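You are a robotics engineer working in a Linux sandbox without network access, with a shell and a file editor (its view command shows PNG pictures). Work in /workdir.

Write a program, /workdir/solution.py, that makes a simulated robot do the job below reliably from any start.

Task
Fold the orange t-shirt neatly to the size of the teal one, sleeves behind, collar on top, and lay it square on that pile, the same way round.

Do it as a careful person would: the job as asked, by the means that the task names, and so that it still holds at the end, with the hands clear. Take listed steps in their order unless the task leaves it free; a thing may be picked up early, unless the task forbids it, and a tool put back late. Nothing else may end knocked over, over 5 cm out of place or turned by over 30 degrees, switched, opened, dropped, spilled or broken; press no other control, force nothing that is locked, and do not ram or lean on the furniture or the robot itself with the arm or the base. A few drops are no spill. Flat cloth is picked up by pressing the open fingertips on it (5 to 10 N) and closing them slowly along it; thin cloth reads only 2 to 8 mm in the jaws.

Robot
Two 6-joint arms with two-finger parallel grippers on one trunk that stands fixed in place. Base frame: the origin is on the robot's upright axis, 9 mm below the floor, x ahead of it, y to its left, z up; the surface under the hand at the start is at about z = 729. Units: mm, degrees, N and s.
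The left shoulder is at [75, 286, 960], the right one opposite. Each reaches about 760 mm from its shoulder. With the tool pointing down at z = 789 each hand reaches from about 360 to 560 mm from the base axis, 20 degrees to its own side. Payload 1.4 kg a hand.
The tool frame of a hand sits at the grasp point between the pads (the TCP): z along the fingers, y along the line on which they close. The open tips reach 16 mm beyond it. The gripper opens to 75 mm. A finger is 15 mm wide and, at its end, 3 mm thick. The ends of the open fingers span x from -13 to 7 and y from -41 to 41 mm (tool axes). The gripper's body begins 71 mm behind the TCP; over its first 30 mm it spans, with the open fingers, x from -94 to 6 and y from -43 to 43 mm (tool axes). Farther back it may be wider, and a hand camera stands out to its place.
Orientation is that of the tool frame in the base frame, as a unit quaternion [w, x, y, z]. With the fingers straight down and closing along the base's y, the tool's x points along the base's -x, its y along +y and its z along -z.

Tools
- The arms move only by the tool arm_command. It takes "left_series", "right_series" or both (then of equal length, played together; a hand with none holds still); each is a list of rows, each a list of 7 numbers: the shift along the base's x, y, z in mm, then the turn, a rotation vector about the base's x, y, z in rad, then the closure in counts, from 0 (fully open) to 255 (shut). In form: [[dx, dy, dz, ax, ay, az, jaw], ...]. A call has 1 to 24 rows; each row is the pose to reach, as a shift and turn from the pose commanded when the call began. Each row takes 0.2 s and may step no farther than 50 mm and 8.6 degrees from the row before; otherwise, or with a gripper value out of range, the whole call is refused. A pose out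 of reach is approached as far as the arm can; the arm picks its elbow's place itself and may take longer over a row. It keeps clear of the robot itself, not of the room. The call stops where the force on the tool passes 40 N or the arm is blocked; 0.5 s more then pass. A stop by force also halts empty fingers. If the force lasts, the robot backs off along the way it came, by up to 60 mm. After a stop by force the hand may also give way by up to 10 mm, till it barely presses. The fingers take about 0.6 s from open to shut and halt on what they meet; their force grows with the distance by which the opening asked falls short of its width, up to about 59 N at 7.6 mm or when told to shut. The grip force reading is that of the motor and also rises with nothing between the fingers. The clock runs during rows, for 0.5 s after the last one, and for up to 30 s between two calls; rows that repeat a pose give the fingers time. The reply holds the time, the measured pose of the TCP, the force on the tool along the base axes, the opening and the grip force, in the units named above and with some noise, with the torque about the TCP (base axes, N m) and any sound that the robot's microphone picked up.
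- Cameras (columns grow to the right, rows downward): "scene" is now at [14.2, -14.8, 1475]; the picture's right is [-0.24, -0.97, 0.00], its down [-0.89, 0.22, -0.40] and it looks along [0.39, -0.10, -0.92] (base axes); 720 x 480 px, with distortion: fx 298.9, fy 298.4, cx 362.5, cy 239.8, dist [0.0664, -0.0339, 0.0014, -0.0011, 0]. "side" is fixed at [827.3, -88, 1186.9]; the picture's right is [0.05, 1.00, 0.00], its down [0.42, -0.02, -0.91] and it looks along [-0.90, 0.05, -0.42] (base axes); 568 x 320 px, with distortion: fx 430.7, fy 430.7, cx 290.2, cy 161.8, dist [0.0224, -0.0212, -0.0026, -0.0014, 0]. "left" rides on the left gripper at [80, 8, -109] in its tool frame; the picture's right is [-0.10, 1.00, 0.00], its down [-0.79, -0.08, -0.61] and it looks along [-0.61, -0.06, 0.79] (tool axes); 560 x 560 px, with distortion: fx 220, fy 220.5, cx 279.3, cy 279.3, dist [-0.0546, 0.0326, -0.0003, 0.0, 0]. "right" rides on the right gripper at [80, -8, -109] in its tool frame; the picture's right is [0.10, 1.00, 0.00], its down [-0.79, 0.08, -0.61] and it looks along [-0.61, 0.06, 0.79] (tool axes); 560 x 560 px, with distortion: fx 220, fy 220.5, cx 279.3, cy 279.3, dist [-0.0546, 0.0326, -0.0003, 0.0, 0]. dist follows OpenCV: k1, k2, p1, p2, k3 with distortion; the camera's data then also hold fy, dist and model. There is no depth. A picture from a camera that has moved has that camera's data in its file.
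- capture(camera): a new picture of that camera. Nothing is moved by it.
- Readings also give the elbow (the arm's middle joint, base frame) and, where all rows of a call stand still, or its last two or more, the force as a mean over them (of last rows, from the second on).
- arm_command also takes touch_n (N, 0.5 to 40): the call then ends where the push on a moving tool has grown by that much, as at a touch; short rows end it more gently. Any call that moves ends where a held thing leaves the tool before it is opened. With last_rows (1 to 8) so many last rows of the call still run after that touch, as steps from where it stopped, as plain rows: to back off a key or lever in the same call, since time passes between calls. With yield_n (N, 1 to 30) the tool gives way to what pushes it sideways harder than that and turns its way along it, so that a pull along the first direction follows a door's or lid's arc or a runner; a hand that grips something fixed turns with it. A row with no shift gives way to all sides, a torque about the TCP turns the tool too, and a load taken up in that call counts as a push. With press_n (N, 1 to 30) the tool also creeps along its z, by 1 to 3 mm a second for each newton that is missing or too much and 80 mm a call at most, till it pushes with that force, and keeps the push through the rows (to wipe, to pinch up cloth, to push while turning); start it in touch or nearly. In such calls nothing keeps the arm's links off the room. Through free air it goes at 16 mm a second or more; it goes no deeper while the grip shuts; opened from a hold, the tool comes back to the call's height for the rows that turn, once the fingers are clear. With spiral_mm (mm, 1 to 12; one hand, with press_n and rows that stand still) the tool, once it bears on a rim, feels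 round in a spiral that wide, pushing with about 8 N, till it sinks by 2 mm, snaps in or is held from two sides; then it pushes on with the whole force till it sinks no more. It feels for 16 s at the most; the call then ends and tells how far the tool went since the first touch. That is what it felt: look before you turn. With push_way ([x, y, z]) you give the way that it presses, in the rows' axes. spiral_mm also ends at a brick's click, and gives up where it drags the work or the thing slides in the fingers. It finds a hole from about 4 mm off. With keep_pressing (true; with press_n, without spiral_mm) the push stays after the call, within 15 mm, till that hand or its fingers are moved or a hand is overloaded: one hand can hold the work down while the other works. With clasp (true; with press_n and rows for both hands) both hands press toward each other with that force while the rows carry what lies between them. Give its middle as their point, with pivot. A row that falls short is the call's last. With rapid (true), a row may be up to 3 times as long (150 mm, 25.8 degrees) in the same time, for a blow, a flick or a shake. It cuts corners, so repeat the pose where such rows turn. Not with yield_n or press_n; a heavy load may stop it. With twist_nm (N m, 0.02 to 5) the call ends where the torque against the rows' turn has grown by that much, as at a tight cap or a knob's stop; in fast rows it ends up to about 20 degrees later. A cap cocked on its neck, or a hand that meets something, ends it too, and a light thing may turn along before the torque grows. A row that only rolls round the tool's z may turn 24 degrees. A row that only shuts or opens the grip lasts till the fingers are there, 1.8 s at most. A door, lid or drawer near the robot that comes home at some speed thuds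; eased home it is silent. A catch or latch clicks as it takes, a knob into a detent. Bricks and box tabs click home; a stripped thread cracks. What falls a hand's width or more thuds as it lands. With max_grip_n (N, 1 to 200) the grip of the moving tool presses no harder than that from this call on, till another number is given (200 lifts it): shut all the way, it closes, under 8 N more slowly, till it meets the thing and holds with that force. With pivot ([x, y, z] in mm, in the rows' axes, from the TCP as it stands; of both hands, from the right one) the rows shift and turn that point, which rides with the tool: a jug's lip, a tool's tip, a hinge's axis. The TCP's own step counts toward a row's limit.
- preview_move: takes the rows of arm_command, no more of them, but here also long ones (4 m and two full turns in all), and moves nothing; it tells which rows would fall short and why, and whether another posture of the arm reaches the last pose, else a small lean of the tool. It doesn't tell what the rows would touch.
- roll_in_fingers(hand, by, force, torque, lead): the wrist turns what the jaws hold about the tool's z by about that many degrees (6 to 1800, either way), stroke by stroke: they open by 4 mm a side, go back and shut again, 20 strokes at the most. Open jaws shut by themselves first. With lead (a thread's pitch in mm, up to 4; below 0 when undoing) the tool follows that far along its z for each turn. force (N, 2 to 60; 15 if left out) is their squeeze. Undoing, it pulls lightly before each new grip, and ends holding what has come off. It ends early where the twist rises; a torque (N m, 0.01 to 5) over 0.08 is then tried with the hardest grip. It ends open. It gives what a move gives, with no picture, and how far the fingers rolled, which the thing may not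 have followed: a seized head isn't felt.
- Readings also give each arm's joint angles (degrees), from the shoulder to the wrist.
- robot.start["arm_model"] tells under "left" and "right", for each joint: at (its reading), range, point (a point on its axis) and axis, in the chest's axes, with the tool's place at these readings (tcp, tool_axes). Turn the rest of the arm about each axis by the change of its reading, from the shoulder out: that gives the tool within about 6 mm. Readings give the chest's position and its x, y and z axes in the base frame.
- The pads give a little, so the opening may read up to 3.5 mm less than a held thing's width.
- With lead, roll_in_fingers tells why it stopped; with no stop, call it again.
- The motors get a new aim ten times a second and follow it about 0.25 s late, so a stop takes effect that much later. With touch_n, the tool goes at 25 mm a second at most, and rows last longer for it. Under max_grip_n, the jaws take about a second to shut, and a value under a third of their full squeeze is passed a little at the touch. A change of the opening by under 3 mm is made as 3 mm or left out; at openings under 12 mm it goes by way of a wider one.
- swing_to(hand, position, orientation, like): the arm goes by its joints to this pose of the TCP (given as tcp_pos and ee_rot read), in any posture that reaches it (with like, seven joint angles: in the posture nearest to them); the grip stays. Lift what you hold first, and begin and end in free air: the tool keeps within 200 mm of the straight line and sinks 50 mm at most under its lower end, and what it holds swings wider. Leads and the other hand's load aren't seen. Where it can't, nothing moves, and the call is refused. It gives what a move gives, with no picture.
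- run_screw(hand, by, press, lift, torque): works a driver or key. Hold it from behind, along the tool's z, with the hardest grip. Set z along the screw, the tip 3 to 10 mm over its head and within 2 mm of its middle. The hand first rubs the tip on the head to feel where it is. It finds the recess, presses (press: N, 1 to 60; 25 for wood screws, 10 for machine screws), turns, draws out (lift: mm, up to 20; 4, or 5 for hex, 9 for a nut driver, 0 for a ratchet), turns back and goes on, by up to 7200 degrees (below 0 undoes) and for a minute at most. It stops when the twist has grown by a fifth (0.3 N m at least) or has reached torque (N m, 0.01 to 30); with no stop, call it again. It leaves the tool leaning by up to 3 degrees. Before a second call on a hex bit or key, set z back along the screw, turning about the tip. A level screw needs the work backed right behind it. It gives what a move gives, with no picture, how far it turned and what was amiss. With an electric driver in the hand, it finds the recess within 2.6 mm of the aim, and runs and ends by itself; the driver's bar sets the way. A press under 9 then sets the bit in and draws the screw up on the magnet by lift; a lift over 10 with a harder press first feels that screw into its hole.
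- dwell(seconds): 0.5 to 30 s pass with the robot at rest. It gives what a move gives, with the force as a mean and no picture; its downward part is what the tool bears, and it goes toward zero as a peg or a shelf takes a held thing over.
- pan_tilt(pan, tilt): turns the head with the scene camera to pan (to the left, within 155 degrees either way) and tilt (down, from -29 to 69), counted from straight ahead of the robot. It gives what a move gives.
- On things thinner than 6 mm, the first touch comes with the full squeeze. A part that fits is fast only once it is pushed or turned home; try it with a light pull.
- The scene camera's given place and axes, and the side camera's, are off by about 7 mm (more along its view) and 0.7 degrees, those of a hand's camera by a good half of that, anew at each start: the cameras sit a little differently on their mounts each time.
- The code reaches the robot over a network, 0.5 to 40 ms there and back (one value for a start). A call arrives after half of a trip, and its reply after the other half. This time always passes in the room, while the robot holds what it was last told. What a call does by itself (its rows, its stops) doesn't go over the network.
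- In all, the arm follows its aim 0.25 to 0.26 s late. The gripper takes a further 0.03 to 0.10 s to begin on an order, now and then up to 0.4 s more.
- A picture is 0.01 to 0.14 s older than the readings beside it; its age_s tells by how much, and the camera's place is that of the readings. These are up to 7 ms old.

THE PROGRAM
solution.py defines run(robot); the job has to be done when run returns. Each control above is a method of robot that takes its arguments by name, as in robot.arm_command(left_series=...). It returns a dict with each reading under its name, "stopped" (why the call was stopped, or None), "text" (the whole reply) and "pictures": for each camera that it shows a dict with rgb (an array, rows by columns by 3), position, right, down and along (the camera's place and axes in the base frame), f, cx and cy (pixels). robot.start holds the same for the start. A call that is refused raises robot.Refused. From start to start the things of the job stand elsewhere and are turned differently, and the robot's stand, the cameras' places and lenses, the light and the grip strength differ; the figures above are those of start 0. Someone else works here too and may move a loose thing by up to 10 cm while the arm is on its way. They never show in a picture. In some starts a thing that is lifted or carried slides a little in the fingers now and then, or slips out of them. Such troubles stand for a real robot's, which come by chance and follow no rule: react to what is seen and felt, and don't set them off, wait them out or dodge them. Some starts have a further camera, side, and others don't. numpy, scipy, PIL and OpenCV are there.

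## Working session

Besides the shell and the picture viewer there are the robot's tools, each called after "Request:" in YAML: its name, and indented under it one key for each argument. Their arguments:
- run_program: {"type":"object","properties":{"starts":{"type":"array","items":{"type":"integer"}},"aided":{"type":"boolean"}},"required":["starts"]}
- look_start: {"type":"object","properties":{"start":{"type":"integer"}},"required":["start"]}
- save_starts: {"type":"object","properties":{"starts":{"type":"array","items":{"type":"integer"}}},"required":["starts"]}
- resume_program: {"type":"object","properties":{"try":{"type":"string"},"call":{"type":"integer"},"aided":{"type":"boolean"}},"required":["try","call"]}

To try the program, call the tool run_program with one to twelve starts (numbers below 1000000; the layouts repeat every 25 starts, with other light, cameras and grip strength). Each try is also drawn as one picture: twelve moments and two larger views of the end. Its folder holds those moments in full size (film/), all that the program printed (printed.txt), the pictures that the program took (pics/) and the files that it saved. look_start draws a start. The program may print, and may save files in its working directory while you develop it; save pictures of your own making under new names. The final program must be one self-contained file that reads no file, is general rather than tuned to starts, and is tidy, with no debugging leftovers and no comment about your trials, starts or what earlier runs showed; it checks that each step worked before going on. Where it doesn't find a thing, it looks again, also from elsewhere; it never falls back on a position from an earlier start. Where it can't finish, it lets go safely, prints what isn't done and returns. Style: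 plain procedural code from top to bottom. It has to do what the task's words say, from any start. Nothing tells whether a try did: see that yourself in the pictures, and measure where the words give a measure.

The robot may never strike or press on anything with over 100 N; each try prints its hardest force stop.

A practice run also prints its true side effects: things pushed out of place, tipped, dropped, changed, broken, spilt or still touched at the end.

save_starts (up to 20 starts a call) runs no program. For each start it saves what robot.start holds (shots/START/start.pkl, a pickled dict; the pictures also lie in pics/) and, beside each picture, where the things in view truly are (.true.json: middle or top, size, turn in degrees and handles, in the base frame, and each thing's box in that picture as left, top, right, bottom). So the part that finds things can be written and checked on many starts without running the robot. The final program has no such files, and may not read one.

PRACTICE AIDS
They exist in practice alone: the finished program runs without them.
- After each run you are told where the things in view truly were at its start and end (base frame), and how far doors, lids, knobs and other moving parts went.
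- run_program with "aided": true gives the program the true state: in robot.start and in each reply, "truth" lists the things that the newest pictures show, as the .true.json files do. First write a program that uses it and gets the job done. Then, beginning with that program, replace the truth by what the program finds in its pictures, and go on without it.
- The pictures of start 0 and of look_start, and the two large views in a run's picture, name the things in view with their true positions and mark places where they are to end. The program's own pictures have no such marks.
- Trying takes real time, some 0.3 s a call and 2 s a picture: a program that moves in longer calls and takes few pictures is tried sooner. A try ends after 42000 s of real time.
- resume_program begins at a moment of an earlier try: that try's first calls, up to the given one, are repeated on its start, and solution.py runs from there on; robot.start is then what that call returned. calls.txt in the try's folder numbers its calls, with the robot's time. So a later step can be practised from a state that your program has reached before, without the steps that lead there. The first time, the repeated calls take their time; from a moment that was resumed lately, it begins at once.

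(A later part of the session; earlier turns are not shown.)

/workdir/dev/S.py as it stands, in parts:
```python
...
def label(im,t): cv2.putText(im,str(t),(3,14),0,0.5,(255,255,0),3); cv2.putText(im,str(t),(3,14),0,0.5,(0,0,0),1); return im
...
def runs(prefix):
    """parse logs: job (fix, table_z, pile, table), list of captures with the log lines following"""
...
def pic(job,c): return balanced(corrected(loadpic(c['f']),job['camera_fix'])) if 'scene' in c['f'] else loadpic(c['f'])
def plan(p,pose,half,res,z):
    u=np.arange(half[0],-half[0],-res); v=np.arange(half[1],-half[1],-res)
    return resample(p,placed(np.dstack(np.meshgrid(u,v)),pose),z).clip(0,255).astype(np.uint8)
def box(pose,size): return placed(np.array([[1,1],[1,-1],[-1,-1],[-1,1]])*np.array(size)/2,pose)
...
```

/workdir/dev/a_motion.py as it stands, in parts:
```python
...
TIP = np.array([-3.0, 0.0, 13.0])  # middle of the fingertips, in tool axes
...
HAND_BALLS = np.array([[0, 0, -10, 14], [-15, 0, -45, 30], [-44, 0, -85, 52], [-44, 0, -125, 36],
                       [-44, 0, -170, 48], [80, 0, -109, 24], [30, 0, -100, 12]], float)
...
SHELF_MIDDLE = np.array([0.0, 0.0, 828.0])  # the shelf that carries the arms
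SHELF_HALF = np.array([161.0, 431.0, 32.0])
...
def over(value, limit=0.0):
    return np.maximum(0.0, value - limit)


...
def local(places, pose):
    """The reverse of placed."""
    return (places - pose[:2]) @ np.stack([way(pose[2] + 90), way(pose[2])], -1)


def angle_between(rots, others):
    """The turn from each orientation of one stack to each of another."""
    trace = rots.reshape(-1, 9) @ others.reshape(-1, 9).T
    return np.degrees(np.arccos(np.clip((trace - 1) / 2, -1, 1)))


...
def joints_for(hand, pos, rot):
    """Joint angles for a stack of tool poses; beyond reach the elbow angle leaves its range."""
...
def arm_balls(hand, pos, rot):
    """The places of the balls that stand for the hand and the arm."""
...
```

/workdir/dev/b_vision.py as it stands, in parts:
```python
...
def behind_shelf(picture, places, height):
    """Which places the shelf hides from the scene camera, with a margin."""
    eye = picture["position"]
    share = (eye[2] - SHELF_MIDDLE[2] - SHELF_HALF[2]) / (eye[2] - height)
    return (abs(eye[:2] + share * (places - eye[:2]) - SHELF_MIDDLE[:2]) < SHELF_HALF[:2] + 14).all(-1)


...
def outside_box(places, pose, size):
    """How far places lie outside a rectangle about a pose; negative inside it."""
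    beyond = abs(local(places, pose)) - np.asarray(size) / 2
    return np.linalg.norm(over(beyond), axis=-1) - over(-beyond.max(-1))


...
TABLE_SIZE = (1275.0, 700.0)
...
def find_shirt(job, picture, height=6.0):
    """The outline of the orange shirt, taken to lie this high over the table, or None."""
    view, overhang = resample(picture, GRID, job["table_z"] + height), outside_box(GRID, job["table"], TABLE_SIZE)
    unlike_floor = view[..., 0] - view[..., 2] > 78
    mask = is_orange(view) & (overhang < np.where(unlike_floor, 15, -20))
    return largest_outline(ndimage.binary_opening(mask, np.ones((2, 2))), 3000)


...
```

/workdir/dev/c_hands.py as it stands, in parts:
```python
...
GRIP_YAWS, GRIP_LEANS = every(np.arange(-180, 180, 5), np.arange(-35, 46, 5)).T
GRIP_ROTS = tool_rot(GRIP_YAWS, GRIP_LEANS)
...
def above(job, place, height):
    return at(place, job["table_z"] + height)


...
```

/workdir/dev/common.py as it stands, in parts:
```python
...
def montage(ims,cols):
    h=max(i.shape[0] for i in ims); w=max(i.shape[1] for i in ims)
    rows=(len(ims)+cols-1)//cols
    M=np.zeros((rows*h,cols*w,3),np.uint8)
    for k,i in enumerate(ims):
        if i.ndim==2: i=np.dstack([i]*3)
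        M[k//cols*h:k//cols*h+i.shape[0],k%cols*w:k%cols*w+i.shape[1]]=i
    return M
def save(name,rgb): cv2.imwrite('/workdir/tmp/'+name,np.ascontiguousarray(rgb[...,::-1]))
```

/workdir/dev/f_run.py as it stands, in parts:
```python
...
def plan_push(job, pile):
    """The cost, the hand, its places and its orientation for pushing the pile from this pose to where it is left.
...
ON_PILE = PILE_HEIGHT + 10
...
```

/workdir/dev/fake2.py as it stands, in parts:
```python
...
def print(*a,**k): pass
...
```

```bash
cd /workdir/dev; cat b_vision.py; ls ../runs/082_start713/pics | tail -8; ls ../runs/082_start738/pics | tail -4; cat S.py
```

```text
# ---------------------------------------------------------------- seeing
# Pictures are redrawn as plan views: GRID holds the place on the table of each of their cells.

CELL = 2.0
CORNER = np.array([-200.0, -1000.0])
GRID = CORNER + CELL * np.stack(np.meshgrid(np.arange(750), np.arange(1000)), -1)


def project(picture, points):
    """The pixels at which a camera sees these points."""
    d = np.asarray(points, float) - picture["position"]
    depth = np.maximum(d @ picture["along"], 1e-3)
    x, y = d @ picture["right"] / depth, d @ picture["down"] / depth
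    k1, k2, p1, p2, k3 = picture.get("dist", np.zeros(5))
    r2 = x * x + y * y
    radial = 1 + k1 * r2 + k2 * r2 ** 2 + k3 * r2 ** 3
    u = x * radial + 2 * p1 * x * y + p2 * (r2 + 2 * x * x)
    v = y * radial + p1 * (r2 + 2 * y * y) + 2 * p2 * x * y
    pixels = np.stack([picture["f"] * u + picture["cx"], picture.get("fy", picture["f"]) * v + picture["cy"]], -1)
    pixels[r2 > 2.6] = -1000
    return pixels


def resample(picture, places, height):
    """The colours that the picture shows at a grid of places on a level plane."""
    pixels = project(picture, np.dstack([places, np.full(places.shape[:2], height)])).astype(np.float32)
    return cv2.remap(picture["rgb"], pixels[..., 0], pixels[..., 1], cv2.INTER_LINEAR).astype(np.float32)


def corrected(picture, fix):
    """The picture with its camera shifted and turned by fix, given in the camera's own axes."""
    axes = np.stack([picture["right"], picture["down"], picture["along"]], -1)
    right, down, along = (axes @ Rotation.from_rotvec(fix[3:6], degrees=True).as_matrix()).T
    return dict(picture, position=picture["position"] + axes @ fix[:3], right=right, down=down, along=along)


def balanced(picture):
    """The picture without its colour cast, judged by the grey table ahead of the robot."""
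    colours = resample(picture, every(np.arange(300, 800, 10), np.arange(-400, 400, 10))[None], 720)[0]
    grey = np.median(colours[np.ptp(colours, axis=1) < 0.3 * (colours.max(1) - 50)], 0)
    return dict(picture, rgb=(picture["rgb"] * (grey.mean() / grey)).astype(np.float32))


def look(job):
    return balanced(corrected(job["robot"].capture(camera="scene")["pictures"]["scene"], job["camera_fix"]))


def find_fingertip(picture, pos, rot, side):
    """Where one open fingertip should be, the pixel at which it shows, and how clearly it does."""
    tip = pos + rot @ [5, side * 39, 15]
    end, root = project(picture, [tip, pos + rot @ [-12, side * 43, -25]])
    along = unit(end - root)
    back = -np.arange(1.0, 7.0)
    flank = 2 - back / 4
    probes = (np.outer(np.r_[back, back, back, 1.5, 2.5], along)
              + np.outer(np.r_[0 * back, flank, -flank, 0, 0], [-along[1], along[0]]))
    shifts = np.arange(-18, 18.1, 0.5)
    tries = end + np.stack(np.meshgrid(shifts, shifts), -1).reshape(-1, 2)
    light = np.log(picture["rgb"].max(-1).astype(np.float32) + 25)
    seen = ndimage.map_coordinates(light, (tries[:, None] + probes).T[::-1], order=1, mode="nearest")
    finger, one_side, other_side, beyond = np.split(seen, [6, 12, 18])
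    score = (np.minimum(one_side, other_side) - finger).mean(0) + beyond.min(0) - finger[:2].mean(0)
    return tip, tries[score.argmax()], score.max()


def is_orange(rgb):
    red, green, blue = np.moveaxis(rgb, -1, 0)
    return (red - blue > np.minimum(0.2 * (red + blue + 20), 58)) & (red > np.minimum(1.03 * green, 220))


def is_teal(rgb):
    red, green, blue = np.moveaxis(rgb, -1, 0)
    return (green - red > 0.12 * (green + red + 20)) & (abs(green - blue) < 0.55 * (green - red)) & (green > 90)


def behind_shelf(picture, places, height):
    """Which places the shelf hides from the scene camera, with a margin."""
    eye = picture["position"]
    share = (eye[2] - SHELF_MIDDLE[2] - SHELF_HALF[2]) / (eye[2] - height)
    return (abs(eye[:2] + share * (places - eye[:2]) - SHELF_MIDDLE[:2]) < SHELF_HALF[:2] + 14).all(-1)


def largest_outline(mask, least_area):
    """The outline of the largest patch in a plan view, or None if that is too small."""
    contours = cv2.findContours(mask.astype(np.uint8), cv2.RETR_EXTERNAL, cv2.CHAIN_APPROX_NONE)[0]
    contours = [contour for contour in contours if cv2.contourArea(contour) * CELL ** 2 > least_area]
    return CORNER + CELL * max(contours, key=cv2.contourArea)[:, 0] if contours else None


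def values_at(plan_view, places):
    return ndimage.map_coordinates(plan_view, ((places - CORNER) / CELL).T[::-1], order=1)


def distance_to(points, polygon):
    """How far each point is from the polygon's edge."""
    edges = np.roll(polygon, -1, 0) - polygon
    offsets = points[:, None] - polygon
    share = np.clip((offsets * edges).sum(-1) / ((edges ** 2).sum(-1) + 1e-9), 0, 1)
    return np.linalg.norm(offsets - share[..., None] * edges, axis=-1).min(1)


def outside_box(places, pose, size):
    """How far places lie outside a rectangle about a pose; negative inside it."""
    beyond = abs(local(places, pose)) - np.asarray(size) / 2
    return np.linalg.norm(over(beyond), axis=-1) - over(-beyond.max(-1))


def mirrored(half):
    half = np.array(half, float)
    return np.vstack([half, half[::-1] * [-1, 1]])


TABLE_SIZE = (1275.0, 700.0)
PILE_HEIGHT = 42.0
PILE_SIZE = np.array([187.0, 227.0])
FOLDED_SHAPE = mirrored([(45, -111), (81, -106), (87, -40), (88, 76), (82, 86), (61, 93), (49, 103),
                         (39, 96), (15, 92)])


def find_pile(job, picture):
    """The pose of the uncovered pile (its middle and the heading of its collar), or None."""
    height = job["table_z"] + PILE_HEIGHT - 8
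    view = resample(picture, GRID, height)
    outline = largest_outline(is_teal(view), 5000)
    if outline is None:
        return None
    covered = cv2.dilate(cv2.erode(is_orange(view).astype(np.uint8), np.ones((5, 5))), np.ones((15, 15)))
    edge = outline[~behind_shelf(picture, outline, height) & (values_at(covered, outline) == 0)][::2]
    if len(edge) < 40:
        return None
    known = job["pile"]

    def misses(pose):
        change = [] if known is None else (pose - known) / [40, 40, 6]
        return np.r_[distance_to(local(edge, pose), FOLDED_SHAPE), change]

    guesses = [np.r_[edge.mean(0) - shift * way(angle), angle if known is None else known[2]]
               for angle in range(0, 360, 30) for shift in (0, 60)]
    best = min((least_squares(misses, guess, loss="cauchy", f_scale=3, max_nfev=30) for guess in guesses),
               key=lambda fit: fit.cost)
    return np.r_[best.x[:2], wrap(best.x[2])] if np.percentile(best.fun, 75) < 8 else None


def stray_teal(job, picture):
    """How far teal shows outside the place where the covered pile is taken to be."""
    teal = ndimage.binary_opening(is_teal(resample(picture, GRID, job["table_z"] + PILE_HEIGHT - 8)), iterations=2)
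    beyond = outside_box(GRID[teal], job["pile"], PILE_SIZE)
    return beyond[beyond < 120].max(initial=0)


def find_table(job, picture):
    """The pose of the table-sized rectangle that best covers the plain surface round the pile."""
    steps = 8.0 * np.arange(-170, 171)
    offsets = np.stack(np.meshgrid(steps, steps), -1)
    places = job["pile"][:2] + offsets
    view = resample(dict(picture, rgb=cv2.GaussianBlur(picture["rgb"], (0, 0), 1.5)), places, job["table_z"])
    seen = view.any(-1) & ~behind_shelf(picture, places, job["table_z"])
    light = np.log(view + 20)
    tint = light - light.mean(-1, keepdims=True)
    near_pile = seen & ~is_orange(view) & (abs(outside_box(places, job["pile"], PILE_SIZE) - 90) < 40)
    off_tint = np.linalg.norm(tint - np.median(tint[near_pile], 0), axis=-1)
    grain = ndimage.uniform_filter(np.hypot(*np.gradient(light.mean(-1))), 3)
    plain = np.exp(-(off_tint / 0.05) ** 2 - (grain / 0.03) ** 2)
    plain = np.where(seen, plain, 0.4).astype(np.float32)
    best_score, best_pose = -1.0, None
    for angle in np.arange(-90, 90, 1.0):
        cells = ((placed(offsets, [0, 0, angle]) - steps[0]) / 8).astype(np.float32)
        score = cv2.blur(cv2.remap(plain, cells[..., 0], cells[..., 1], cv2.INTER_LINEAR),
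                         [round(size / 8) for size in TABLE_SIZE], borderType=cv2.BORDER_CONSTANT)
        if score.max() > best_score:
            middle = placed(offsets.reshape(-1, 2)[score.argmax()], np.r_[job["pile"][:2], angle])
            best_score, best_pose = score.max(), np.r_[middle, angle]
    return best_pose


def find_shirt(job, picture, height=6.0):
    """The outline of the orange shirt, taken to lie this high over the table, or None."""
    view, overhang = resample(picture, GRID, job["table_z"] + height), outside_box(GRID, job["table"], TABLE_SIZE)
    unlike_floor = view[..., 0] - view[..., 2] > 78
    mask = is_orange(view) & (overhang < np.where(unlike_floor, 15, -20))
    return largest_outline(ndimage.binary_opening(mask, np.ones((2, 2))), 3000)


# The flat shirt: u to the left of its middle line, v up from the hem.
SHIRT_LENGTH, SHIRT_WIDTH = 428.0, 302.0
NECK_MARKS = mirrored([(6, -12), (18, -11), (29, -9), (39, -4), (47, 0), (54, -7), (62, -15), (76, -19), (92, -23),
                       (108, -27)])


def find_neck(outline, expected, marks=NECK_MARKS):
    """The pose between the two points of the collar, near the expected one; their distance; and the misfit."""
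    polygon = cv2.approxPolyDP(outline.astype(np.float32), 1.2, True)[:, 0]

    def misses(guess):
        widening, left_slope, right_slope = guess[3:]
        u, v = marks.T
        points = np.c_[u + widening * np.clip(u / 47, -1, 1),
                       v + (left_slope * over(u, 60) + right_slope * over(-u, 60)) / 50]
        return np.r_[distance_to(placed(points, guess), polygon), guess[3:] / 3, (guess[2] - expected[2]) / 4,
                     np.full(4, local(guess[:2], expected)[0] / 16)]

    guesses = [np.r_[placed([u, edge_along(outline, expected, u, True) + 10], expected), expected[2], 0, 0, 0]
               for u in range(-45, 46, 15)]
    best = min((least_squares(misses, guess, loss="soft_l1", f_scale=3, max_nfev=30) for guess in guesses),
               key=lambda fit: fit.cost)
    return best.x[:3], 94 + 2 * best.x[3], best.cost


def seam_marks(picture, neck, height):
    """How clearly the deep seam of the front collar shows, in steps of 2 mm down from this pose and across it."""
    across, down = np.meshgrid(np.arange(-100.0, 101, 2), np.arange(0.0, 141, 2))
    light = np.log(resample(picture, placed(np.dstack([across, -down]), neck), height).sum(-1) + 10)
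    dark = cv2.GaussianBlur(light, (0, 0), 2.5) - cv2.GaussianBlur(light, (0, 0), 1)
    dark = np.tanh(dark / (3 * np.median(abs(dark[15:, 20:-20])) + 1e-4))
    marks = []
    for width, depth in itertools.product((19, 21, 23, 25), (18, 24, 30)):
        seam = np.zeros((19, 51), np.float32)
        cv2.ellipse(seam, (25, 18 - depth), (width, depth), 0, 0, 180, 1.0)
        marks.append(cv2.matchTemplate(dark, seam / seam.sum(), cv2.TM_CCORR))
    return np.max(marks, 0)


def collar_mark(picture, neck, height):
    """How clearly that seam shows straight below the pose between the collar's points."""
    return seam_marks(picture, neck, height)[10:26, 19:32].max()


def collar_offset(picture, top, height):
    """How far that seam lies to the side of the pose in the middle of a folded shirt's top edge."""
    offsets = abs(np.arange(-50, 51, 2))
    return offsets[np.argmax(seam_marks(picture, top, height)[4:22].max(0) - 0.003 * offsets)]


def creasing(picture, folded, size, height):
    """How strongly creases and steps shade the top of a folded shirt, its rim and collar left out."""
    points = np.dstack(np.meshgrid(*(np.arange(18 - half, half - 18, 2.0) for half in size / 2)))
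    places = placed(points, folded)
    light = np.log(resample(picture, places, height)[..., 1:].sum(-1) + 10)
    off_collar = np.linalg.norm((points - [0, size[1] / 2]) / [62, 80], axis=-1) > 1
    weight = (off_collar & ~behind_shelf(picture, places, height)).astype(np.float32)
    fine, coarse = (cv2.GaussianBlur(light * weight, (0, 0), blur) / (cv2.GaussianBlur(weight, (0, 0), blur) + 1e-6)
                    for blur in (1.5, 10))
    return 50 * np.percentile(abs(fine - coarse) * weight, 98.3)


def find_corners(outline):
    """The outline's outward corners and, for each, the direction that leads into the cloth."""
    ahead, behind = (unit(np.roll(outline, shift, 0) - outline) for shift in (14, -14))
    sharpness = ndimage.gaussian_filter1d((ahead * behind).sum(-1), 1.5, mode="wrap")
    inward = unit(ahead + behind)
    peaks = (sharpness > -0.72) & (sharpness == ndimage.maximum_filter1d(sharpness, 17, mode="wrap"))
    return [(outline[k], inward[k]) for k in np.flatnonzero(peaks)
            if depth_in(outline, outline[k] + 8 * inward[k]) > 0]


def depth_in(outline, place):
    return cv2.pointPolygonTest(outline.astype(np.float32), place.tolist(), True)


def farthest(outline, headings):
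    """The outline's farthest point in each of these directions."""
    return outline[np.argmax(outline @ way(headings).T, 0)]


def lower_corners(outline, down):
    """Both ends of the edge that lies farthest this way, or, if that is no whole edge, the farthest point alone."""
    ends = farthest(outline, [down - 35, down + 35])
    if np.linalg.norm(ends[0] - ends[1]) < 235 or min(bulge(outline, ends)) < -20:
        return farthest(outline, [down])
    return farthest(outline, heading(ends[0] - ends[1]) + np.array([45, 135]))


def bulge(outline, ends):
    """How far the outline stands out beyond the straight line between two of its points."""
    return [depth_in(outline, place) for place in np.linspace(*ends, 9)]


def edge_along(outline, pose, u, far):
    """Where the line at u of this frame meets the outline at its near or far end (as v)."""
    points = local(outline, pose)
    crossing = points[abs(points[:, 0] - u) < abs(points[:, 0] - u).min() + 3, 1]
    return crossing.max() if far else crossing.min()


def sides_at(outline, pose, levels):
    """The right and left edge (as u) of the outline at each level v of this frame."""
    u, v = local(outline, pose).T
    bands = [u[abs(v - level) < abs(v - level).min() + 4] for level in levels]
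    return np.array([(band.min(), band.max()) for band in bands])
270_scene.json
270_scene.png
271_scene.json
271_scene.png
272_scene.json
272_scene.png
273_scene.json
273_scene.png
277_scene.json
277_scene.png
278_scene.json
278_scene.png
import glob,pickle,json,sys
from common import montage,save,loadpic
for f in sorted(glob.glob('/workdir/dev/[a-f]_*.py')): exec(compile(open(f).read(),f,'exec'))
np.set_printoptions(precision=1,suppress=True,linewidth=200)
def surveys():
    for d in sorted(glob.glob('/workdir/runs/015_*'),key=lambda d:int(d.split('start')[1])):
        s=pickle.load(open(d+'/survey.pkl','rb')); s['n']=int(d.split('start')[1]); s['T']={t['name']:t for t in s['truth']}
        s['table']=s['T']['orange t-shirt']['own_corners'][2][2]-1; s['p']=corrected(s['pic'],s['fix']); yield s
def upright(im,sc=1): return cv2.resize(np.ascontiguousarray(im.transpose(1,0,2)[::-1,::-1]).clip(0,255).astype(np.uint8),None,fx=sc,fy=sc,interpolation=cv2.INTER_AREA)
def cells(P): return np.round((np.asarray(P)-CORNER)/CELL).astype(np.int32)
def label(im,t): cv2.putText(im,str(t),(3,14),0,0.5,(255,255,0),3); cv2.putText(im,str(t),(3,14),0,0.5,(0,0,0),1); return im
import os
if os.path.exists('/workdir/tmp/m.png'): os.remove('/workdir/tmp/m.png')
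import re
def runs(prefix):
    """parse logs: job (fix, table_z, pile, table), list of captures with the log lines following"""
    for d in sorted(glob.glob(f'/workdir/runs/{prefix}*'),key=lambda d:(d.split('_start')[0],int(d.split('start')[1]))):
        if not os.path.exists(d+'/log.txt'): continue
        fs=[f for f in sorted(glob.glob(d+'/pics/*.png')) if not os.path.basename(f).startswith('000')]
        if not glob.glob(d+'/pics/000_*'): fs=fs[len(fs)-len(re.findall(r'^#\d+ capture',open(d+'/log.txt').read(),re.M)):]
        caps=[]; job={'n':int(d.split('start')[1]),'dir':d,'caps':caps,'camera_fix':np.zeros(6),'table_z':725.}
        for l in open(d+'/log.txt'):
            l=l.rstrip()
            if re.match(r'#\d+ capture',l):
                t=l.split(' ',3)[3] if len(l.split(' ',3))>3 else ''
                caps.append({'f':fs[len(caps)] if len(caps)<len(fs) else None,'truth':eval(t) if t.strip() else None,'lines':[],'call':int(l.split()[0][1:])})
            elif l.startswith(('None ','SURVEY ')):
                v=[float(x) for x in re.findall(r'-?\d+\.?\d*',l)]
                job.update(table_z=v[0],pile=np.array(v[1:4]),table=np.array(v[4:7]),camera_fix=np.array(v[7:13]))
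            elif caps: caps[-1]['lines'].append(l)
        job['steps']=[c for c in caps if any(l.startswith('STEP') for l in c['lines'])]
        yield job
def pic(job,c): return balanced(corrected(loadpic(c['f']),job['camera_fix'])) if 'scene' in c['f'] else loadpic(c['f'])
def plan(p,pose,half,res,z):
    u=np.arange(half[0],-half[0],-res); v=np.arange(half[1],-half[1],-res)
    return resample(p,placed(np.dstack(np.meshgrid(u,v)),pose),z).clip(0,255).astype(np.uint8)
def box(pose,size): return placed(np.array([[1,1],[1,-1],[-1,-1],[-1,1]])*np.array(size)/2,pose)
def draw_layout(j,n,polys=(),res=5):
    im=np.full((int(1000/res),int(1500/res),3),255,np.uint8); px=lambda P:np.round(np.stack([750-np.asarray(P)[...,1],950-np.asarray(P)[...,0]],-1)/res).astype(np.int32)
    cv2.fillPoly(im,[px(box(j['table'],TABLE_SIZE))],(215,215,215)); cv2.fillPoly(im,[px(placed(FOLDED_SHAPE,j['pile']))],(40,190,180))
    cv2.polylines(im,[px(box([-50,0,0],(840,400)))],True,(0,0,0))
    for h in HANDS: cv2.circle(im,px(BASE[h][:2]).tolist(),int(620/res),(140,140,255))
    for P,c in polys: cv2.polylines(im,[px(P)],True,c,1,cv2.LINE_AA)
    return label(im,n)
def nums(l): return np.array([float(x) for x in re.findall(r'-?\d+\.?\d*',l[l.index('['):])])
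def tag(c,t):
    for l in c['lines']:
        if l.startswith(t): return l
```

```bash
cd /workdir/dev; cat > t61.py <<'EOF'
exec(open('S.py').read())
ims=[]
for j in runs('082_'):
    if j['n'] not in (713,738): continue
    c=[c for c in j['caps'] if c['f'] and 'scene' in c['f']][-1]; p=pic(j,c)
    h=j['table_z']+ON_PILE
    o=find_shirt(j,p,ON_PILE); b=behind_shelf(p,o,h)
    print(j['n'],j['table_z'],j['table'],j['camera_fix'],p['position'],o[:,0].min(),b.mean())
    pose=np.array([240,-350,0.]); im=plan(p,pose,(200,200),0.8,h).copy()
    for q,bb in zip(local(o,pose),b): cv2.circle(im,(int((200-q[0])/.8),int((200-q[1])/.8)),1,(255,0,255) if bb else (0,0,255),-1)
    q=local(box(j['table'],TABLE_SIZE),pose); cv2.polylines(im,[((200-q)/.8).astype(np.int32)],True,(0,255,0))
    ims.append(label(im,j['n']))
save(montage(ims,2))
EOF
python3 t61.py; cat common.py | head -30
```

```text
713 718.4638268086596 [ 495.  -116.8  -44. ] [ 8.2  1.4  8.2 -0.   0.3 -0.5] [  27.7   -8.1 1474.8] 186.0 0.2994011976047904
738 723.9890614537424 [ 492.9 -126.8  -45. ] [ 5.3  7.4 -5.2 -0.7 -0.5 -0.5] [  15.8   -5.2 1483.4] 186.0 0.3009118541033435
import cv2, numpy as np, json, pickle
def project(p, P):
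    P=np.asarray(P,float)
    d=P-np.asarray(p['position'])
    z=d@np.asarray(p['along']); x=d@np.asarray(p['right'])/z; y=d@np.asarray(p['down'])/z
    k1,k2,p1,p2,k3=p['dist']
    r2=x*x+y*y; s=1+k1*r2+k2*r2*r2+k3*r2**3
    u=x*s+2*p1*x*y+p2*(r2+2*x*x); v=y*s+p1*(r2+2*y*y)+2*p2*x*y
    uv=np.stack([p['f']*u+p['cx'],p['fy']*v+p['cy']],-1)
    uv[(z<=1)|(r2>3.2)]=-1000
    return uv
def topview(p,z,x0=-100,x1=1100,y0=-900,y1=900,res=4):
    xs=np.arange(x1,x0,-res); ys=np.arange(y1,y0,-res)
    X,Y=np.meshgrid(xs,ys,indexing='ij')
    uv=project(p,np.stack([X,Y,np.full_like(X,z,dtype=float)],-1)).astype(np.float32)
    return cv2.remap(p['rgb'],uv[...,0],uv[...,1],cv2.INTER_LINEAR)
def start(i): return pickle.load(open(f'/workdir/shots/{i}/start.pkl','rb'))
def truth(i):
    T={}
    for c in ['scene','left','right','side']:
        for t in json.load(open(f'/workdir/shots/{i}/pics/000_{c}.true.json'))['things']: T[t['name']]=t
    return T
def loadpic(path):
    p=json.load(open(path.replace('.png','.json')))
    for k in ('position','right','down','along','dist'): p[k]=np.array(p[k],float)
    p['rgb']=cv2.imread(path)[...,::-1].copy()
    return p
def montage(ims,cols):
    h=max(i.shape[0] for i in ims); w=max(i.shape[1] for i in ims)
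    rows=(len(ims)+cols-1)//cols
Traceback (most recent call last):
  File "/workdir/dev/t61.py", line 13, in <module>
    save(montage(ims,2))
    ~~~~^^^^^^^^^^^^^^^^
TypeError: save() missing 1 required positional argument: 'rgb'
```

View /workdir/tmp/m.png

```text
The path /workdir/tmp/m.png does not exist. Please provide a valid path.
```

```bash
cd /workdir/dev; sed -i "s#^save(montage(ims,2))#save('/workdir/tmp/m.png',montage(ims,2))#" t61.py; tail -4 common.py; python3 t61.py
```

```text
        if i.ndim==2: i=np.dstack([i]*3)
        M[k//cols*h:k//cols*h+i.shape[0],k%cols*w:k%cols*w+i.shape[1]]=i
    return M
def save(name,rgb): cv2.imwrite('/workdir/tmp/'+name,np.ascontiguousarray(rgb[...,::-1]))
713 718.4638268086596 [ 495.  -116.8  -44. ] [ 8.2  1.4  8.2 -0.   0.3 -0.5] [  27.7   -8.1 1474.8] 186.0 0.2994011976047904
738 723.9890614537424 [ 492.9 -126.8  -45. ] [ 5.3  7.4 -5.2 -0.7 -0.5 -0.5] [  15.8   -5.2 1483.4] 186.0 0.3009118541033435
```

View /workdir/tmp/m.png

```text
The path /workdir/tmp/m.png does not exist. Please provide a valid path.
```

```bash
cd /workdir/dev; sed -i "s#/workdir/tmp/m.png#m.png#" t61.py; python3 t61.py
```

```text
713 718.4638268086596 [ 495.  -116.8  -44. ] [ 8.2  1.4  8.2 -0.   0.3 -0.5] [  27.7   -8.1 1474.8] 186.0 0.2994011976047904
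738 723.9890614537424 [ 492.9 -126.8  -45. ] [ 5.3  7.4 -5.2 -0.7 -0.5 -0.5] [  15.8   -5.2 1483.4] 186.0 0.3009118541033435
```

View /workdir/tmp/m.png

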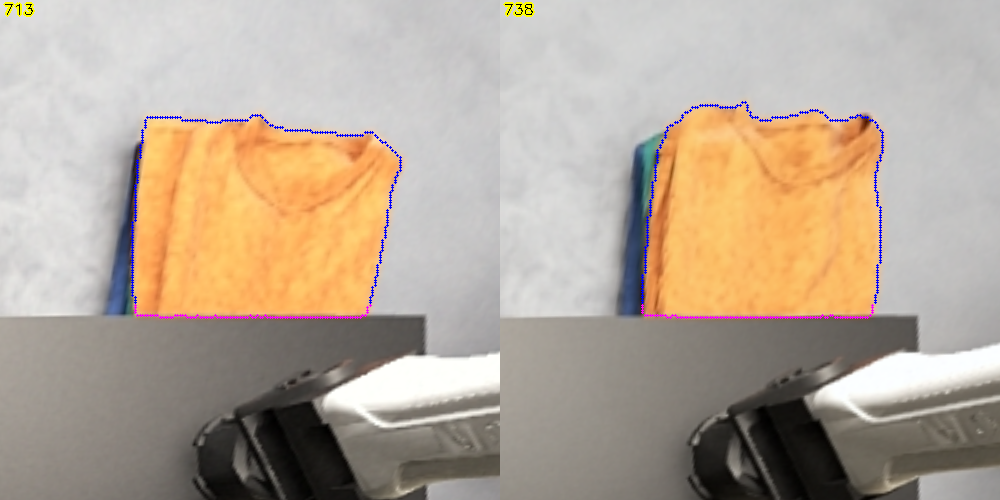

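```bash
cd /workdir/dev; cat > t62.py <<'EOF'
exec(open('S.py').read())
for j in runs('082_'):
    if j['n'] not in (741,): continue
    j['home']=j['pile']; print(j['table_z'],j['table'])
    for pile in ([501.31,-93.87,25.28],[513.49,-88.16,23.65],[522.99,-84.35,22.75]):
        j['pile']=np.array(pile)
        cost,hand,places,rot=plan_push(j,j['pile']); k=np.argmin(angle_between(GRIP_ROTS,rot)); print(hand,GRIP_YAWS[k],GRIP_LEANS[k],places.ravel())
        for tip in ([400,-120],[412,-116]):
            pos=above(j,np.array(tip,float),15)-rot@TIP; b=arm_balls(hand,pos,rot)
            print(joints_for(hand,pos,rot)); print(' edge',outside_box(b[:7,:2],j['table'],TABLE_SIZE),'h',b[:7,2]-HAND_BALLS[:,3]-j['table_z'],'shelf',np.linalg.norm(over(abs(b-SHELF_MIDDLE),SHELF_HALF),axis=-1))
EOF
python3 t62.py; cd ../runs; grep -h -B0 "stopped in row" 07[5-9]_*/log.txt 08*_*/log.txt | wc -l; for f in 07[5-9]_*/log.txt 08*_*/log.txt; do awk -v f=$f '/^>> |^PLAN/{l=$0} /stopped in row|leant/{print f, substr(l,1,40), "::", $0}' $f; done | sed -E 's/the force on the tool passed its limit//; s/\(the readings.*//' | cut -c1-220
```

```text
712.9375866172045 [536.  176.2  40. ]
right 20.0 45.0 [ 359.9 -139.8  387.  -127.   446.8 -100.3  506.6  -73.6  566.4  -46.8]
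[ 30.6  33.9 144.  -42.4  -7.5   7.5]
 edge [-38.1 -24.8 -17.5   9.   38.9  80.8  41.6] h [ 15.1  34.5  61.3 105.6 125.4  18.6  59.6] shelf [228.2 209.3 201.1 174.5 147.  110.5 142.5 202.9 261.2 322.  258.7 207.6 162.2 128. ]
[ 30.1  34.9 141.  -40.4  -7.1   7.2]
 edge [-49.9 -36.6 -29.3  -2.7  27.2  69.   29.8] h [ 15.1  34.5  61.3 105.6 125.4  18.6  59.6] shelf [239.9 221.2 213.1 186.5 158.8 121.7 154.4 201.7 259.4 320.  258.4 209.4 167.2 137.5]
right 20.0 45.0 [ 373.2 -135.5  400.7 -123.4  456.6  -99.7  512.5  -76.   568.4  -52.4]
[ 30.6  33.9 144.  -42.4  -7.5   7.5]
 edge [-38.1 -24.8 -17.5   9.   38.9  80.8  41.6] h [ 15.1  34.5  61.3 105.6 125.4  18.6  59.6] shelf [228.2 209.3 201.1 174.5 147.  110.5 142.5 202.9 261.2 322.  258.7 207.6 162.2 128. ]
[ 30.1  34.9 141.  -40.4  -7.1   7.2]
 edge [-49.9 -36.6 -29.3  -2.7  27.2  69.   29.8] h [ 15.1  34.5  61.3 105.6 125.4  18.6  59.6] shelf [239.9 221.2 213.1 186.5 158.8 121.7 154.4 201.7 259.4 320.  258.4 209.4 167.2 137.5]
right 20.0 45.0 [ 383.3 -132.6  411.  -121.   463.8  -99.2  516.7  -77.4  569.6  -55.6]
[ 30.6  33.9 144.  -42.4  -7.5   7.5]
 edge [-38.1 -24.8 -17.5   9.   38.9  80.8  41.6] h [ 15.1  34.5  61.3 105.6 125.4  18.6  59.6] shelf [228.2 209.3 201.1 174.5 147.  110.5 142.5 202.9 261.2 322.  258.7 207.6 162.2 128. ]
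[ 30.1  34.9 141.  -40.4  -7.1   7.2]
 edge [-49.9 -36.6 -29.3  -2.7  27.2  69.   29.8] h [ 15.1  34.5  61.3 105.6 125.4  18.6  59.6] shelf [239.9 221.2 213.1 186.5 158.8 121.7 154.4 201.7 259.4 320.  258.4 209.4 167.2 137.5]
15
076_start472/log.txt PLAN strip 177 432 [ 438.58  -63.81 -166 :: #119 t222.2 arm_c n1 | l [249 -48 748] F[0 3 4] w7.0 | r [ 269 -166  746] F[ 2 -1  0] w14.5 !! stopped in row 1 (left hand):  at 40 N 
077_start499/log.txt PLAN strip 183 446 [ 427.6   -64.37 -166 :: #118 t208.3 arm_c n1 | l [239 -52 745] F[ 2 -2  2] w12.9 | r [ 272 -172  740] F[0 0 2] w3.4 !! stopped in row 1 (left hand):  at 51 N 
077_start499/log.txt PLAN strip 183 435 [ 424.04  -68.88 -167 :: #127 t226.3 arm_c n5 | l [251 -58 745] F[-1 -1  0] w47.9 | r [ 264 -174  740] F[-1  0  3] w48.3 !! stopped in row 5 (right hand):  at 48 N 
077_start499/log.txt PLAN strip 180 439 [ 421.59  -72.24 -166 :: #136 t244.7 arm_c n5 | l [239 -43 746] F[0 0 1] w52.1 | r [ 277 -173  739] F[-1 -1  2] w52.4 !! stopped in row 5 (left hand):  at 47 N 
077_start499/log.txt PLAN strip 182 439 [ 420.47  -70.3  -167 :: #146 t263.6 arm_c n1 | l [250 -63 746] F[0 0 2] w4.2 | r [ 268 -168  738] F[ 0 -1  1] w5.3 !! stopped in row 1 (right hand):  at 47 N 
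077_start499/log.txt PLAN strip 180 428 [ 419.14  -72.31 -165 :: #155 t277.3 arm_c n5 | l [247 -67 745] F[1 0 1] w55.9 | r [ 267 -185  741] F[-1  0  5] w56.2 !! stopped in row 5 (right hand):  at 45 N 
082_start720/log.txt >> slide :: #165 t343.0 arm_c n24 | l [574 225 759] F[0 0 4] w74.6 !! the left forearm leant on something, up to 17 N
082_start741/log.txt PLAN push [501.31 -93.87  25.28] [  -2.9 :: #180 t390.8 arm_c n24 | r [ 386 -125  735] F[0 1 0] w74.4 !! stopped in row 15 (right hand):  at 48 N 
082_start741/log.txt PLAN push [513.49 -88.16  23.65] [  -1.7 :: #187 t403.6 arm_c n24 | r [ 397 -123  735] F[0 0 0] w74.4 !! stopped in row 16 (right hand):  at 41 N 
```

```bash
cd /workdir/runs; for d in 078_* 081_* 082_*; do f=$d/log.txt; [ -f $f ] || continue; if grep -q "PLAN top" $f; then echo -n "$d | "; awk '/PLAN S1/{s=$0} /PLAN strip/{if(!a)s1=s; a=1; st=$0} /PLAN packet/{p=$3" "$4" "$5; sd=$(NF-1)" "$NF} /PLAN top/{t=$0} /PLAN faults/{if(!F)F=$0} /<< lies_neatly/{exit} END{split(s1,A,"["); split(st,B,"["); split(t,C,"["); print A[3] " | " substr(B[1],12) B[3] " | " p " " sd " | " substr(C[1],10) C[3] " | " substr(F,12)}' $f | sed -E 's/([0-9])\.[0-9]*/\1/g; s/ +/ /g; s/[][]//g'; fi; done
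```

```text
078_start500 | 97 93 84 68 | 175 446 173 170 167 163 160 161 161 156 152 | 180 220 3 right 1 | 183 223 4 -4 3 -3 | 
078_start503 | 92 88 90 83 | 170 440 164 165 164 164 166 168 166 162 161 | 185 224 3 right 1 | 190 224 11 1 13 -4  | 
078_start510 | 98 95 94 82 | 185 433 179 176 175 176 175 176 176 177 174 | 184 227 6 right 1 | 182 232 6 2 -9 1 | 
078_start511 | 100 103 107 105  | 189 442 180 180 178 179 181 184 182 181 177 | 191 231 3 right 1 | 185 227 6 8 9 -2 | 
078_start513 | 91 87 81 71 | 178 445 168 168 168 166 166 164 162 158 158 | 177 225 3 right 1 | 177 223 9 4 12 6 | 
078_start521 | 91 95 96 87 | 174 447 162 165 168 169 168 171 170 168 163 | 177 225 18 right 1 | 177 226 9 3 -16 -0 | 
078_start524 | 97 95 92 85 | 181 438 175 179 177 175 176 176 176 171 165 | 180 226 13 right 1 | 180 225 7 6 -1 5 | 
078_start569 | 92 94 98 89 | 186 437 169 173 173 174 175 176 183 182 177 | 185 222 15 left 1 | 190 226 7 12 0 8 | 
078_start594 |  98 101 101 104 | 184 435 172 179 180 179 180 179 177 179 179 | 194 229 12 left 1 | 208 227 4 2 7 13 | 
078_start619 | 88 87 88 73 | 178 448 159 163 165 168 171 173 176 174 170 | 189 231 14 right 1 | 184 235 7 3 -2 1 | 
081_start703 |  97 101 103 101 | 194 439 165 173 173 176 181 185 188 187 187 | 191 212 8 right 1 | 198 221 5 -6 -1 0 | 11 12 12 0 5 10 11 0 2
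081_start705 | 84 89 93 87 | 175 443 158 161 166 172 173 174 171 173 171 | 179 222 3 right 1 | 189 226 5 1 -1 2 | 2 2 2 3 5 4 5 0 2
081_start707 | 98 96 97 91 | 181 441 176 178 179 180 179 177 173 170 167 | 193 222 3 right 1 | 204 229 4 7 7 -1 | 17 16 16 2 4 20 4 0 2
081_start708 | 92 84 81 74 | 179 447 175 177 175 173 174 172 168 168 168 | 184 222 3 right 1 | 196 227 5 1 8 -2 | 9 9 9 2 5 4 4 0 2
081_start711 | 90 86 85 79 | 184 435 179 181 180 180 176 175 174 179 179 | 186 225 11 right 1 | 202 222 8 -2 4 -6 | 15 10 10 7 8 6 4 0 2
081_start712 |  99 101 100 93 | 183 443 178 181 181 182 179 176 172 167 161 | 190 228 7 left 1 | 187 231 3 -9 9 -2 |  4 12 12 2 3 0 4 2 2
081_start718 | 81 79 78 69  | 183 443 168 174 176 179 178 175 173 166 165 | 182 215 8 right 1 | 180 229 11 -2 5 -5 |  7 7 7 5 11 4 5 2 2
081_start735 | 98 97 94 82 | 182 446 174 178 177 176 177 176 174 172 171 | 189 221 7 right 1 | 196 228 7 -2 9 -1 |  9 10 10 2 7 10 5 1 2
081_start744 |  90 97 101 105 | 194 426 170 180 177 173 184 185 186 185 185  | 195 221 4 left 1 | 199 227 6 4 -9 -0 | 12 10 10 0 6 10 7 0 2
082_start707 | 94 96 96 83  | 184 452 171 174 176 177 178 180 183 181 177 | 204 227 8 right 1 | 217 227 6 -11 1 2 | 30 27 27 3 6 44 14 0 2
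082_start713 |  97 100 105 98 | 187 440 164 170 174 174 180 182 184 184 184 | 190 216 3 right 1 | 197 221 10 -6 2 2 | 10 11 11 2 10 22 7 0 2
082_start734 | 109 104 96 86 | 187 450 177 183 183 183 183 182 183 184 179 | 200 229 9 right 1 | 200 233 7 1 0 -0 | 13 7 7 1 7 8 5 0 2
082_start736 |  99 101 104 100 | 192 437 184 185 185 184 181 181 184 181 175 | 194 219 9 right 1 | 205 221 4 7 5 0 | 18 17 17 1 4 16 6 0 2
082_start738 | 103 97 92 70 | 184 443 176 182 180 178 176 176 172 162 152 | 181 218 3 right 1 | 185 224 2 -5 4 -0 |  3 6 4 1 2 22 5 0 2
082_start741 | 96 97 97 86 | 195 446 184 186 188 190 192 192 191 186 183 | 200 225 3 right 1 | 217 229 3 0 6 -2 | 30 16 16 3 3 18 7 0 2
082_start746 | 91 87 85 76 | 186 441 177 177 174 175 177 181 179 174 170 | 191 231 6 right 1 | 207 229 14 -0 -7 8 | 20 11 11 8 14 30 5 0 2
082_start749 | 93 83 79 68 | 185 440 176 178 178 176 178 180 174 172 170 | 191 221 8 right 1 | 200 225 8 -5 5 -7 | 13 12 12 8 8 2 4 0 2
082_start760 | 85 84 76 71 | 191 437 185 190 186 182 182 179 177 176 174 | 196 224 11 right 1 | 197 225 7 -5 2 2 | 10 11 11 3 7 14 6 2 2
```

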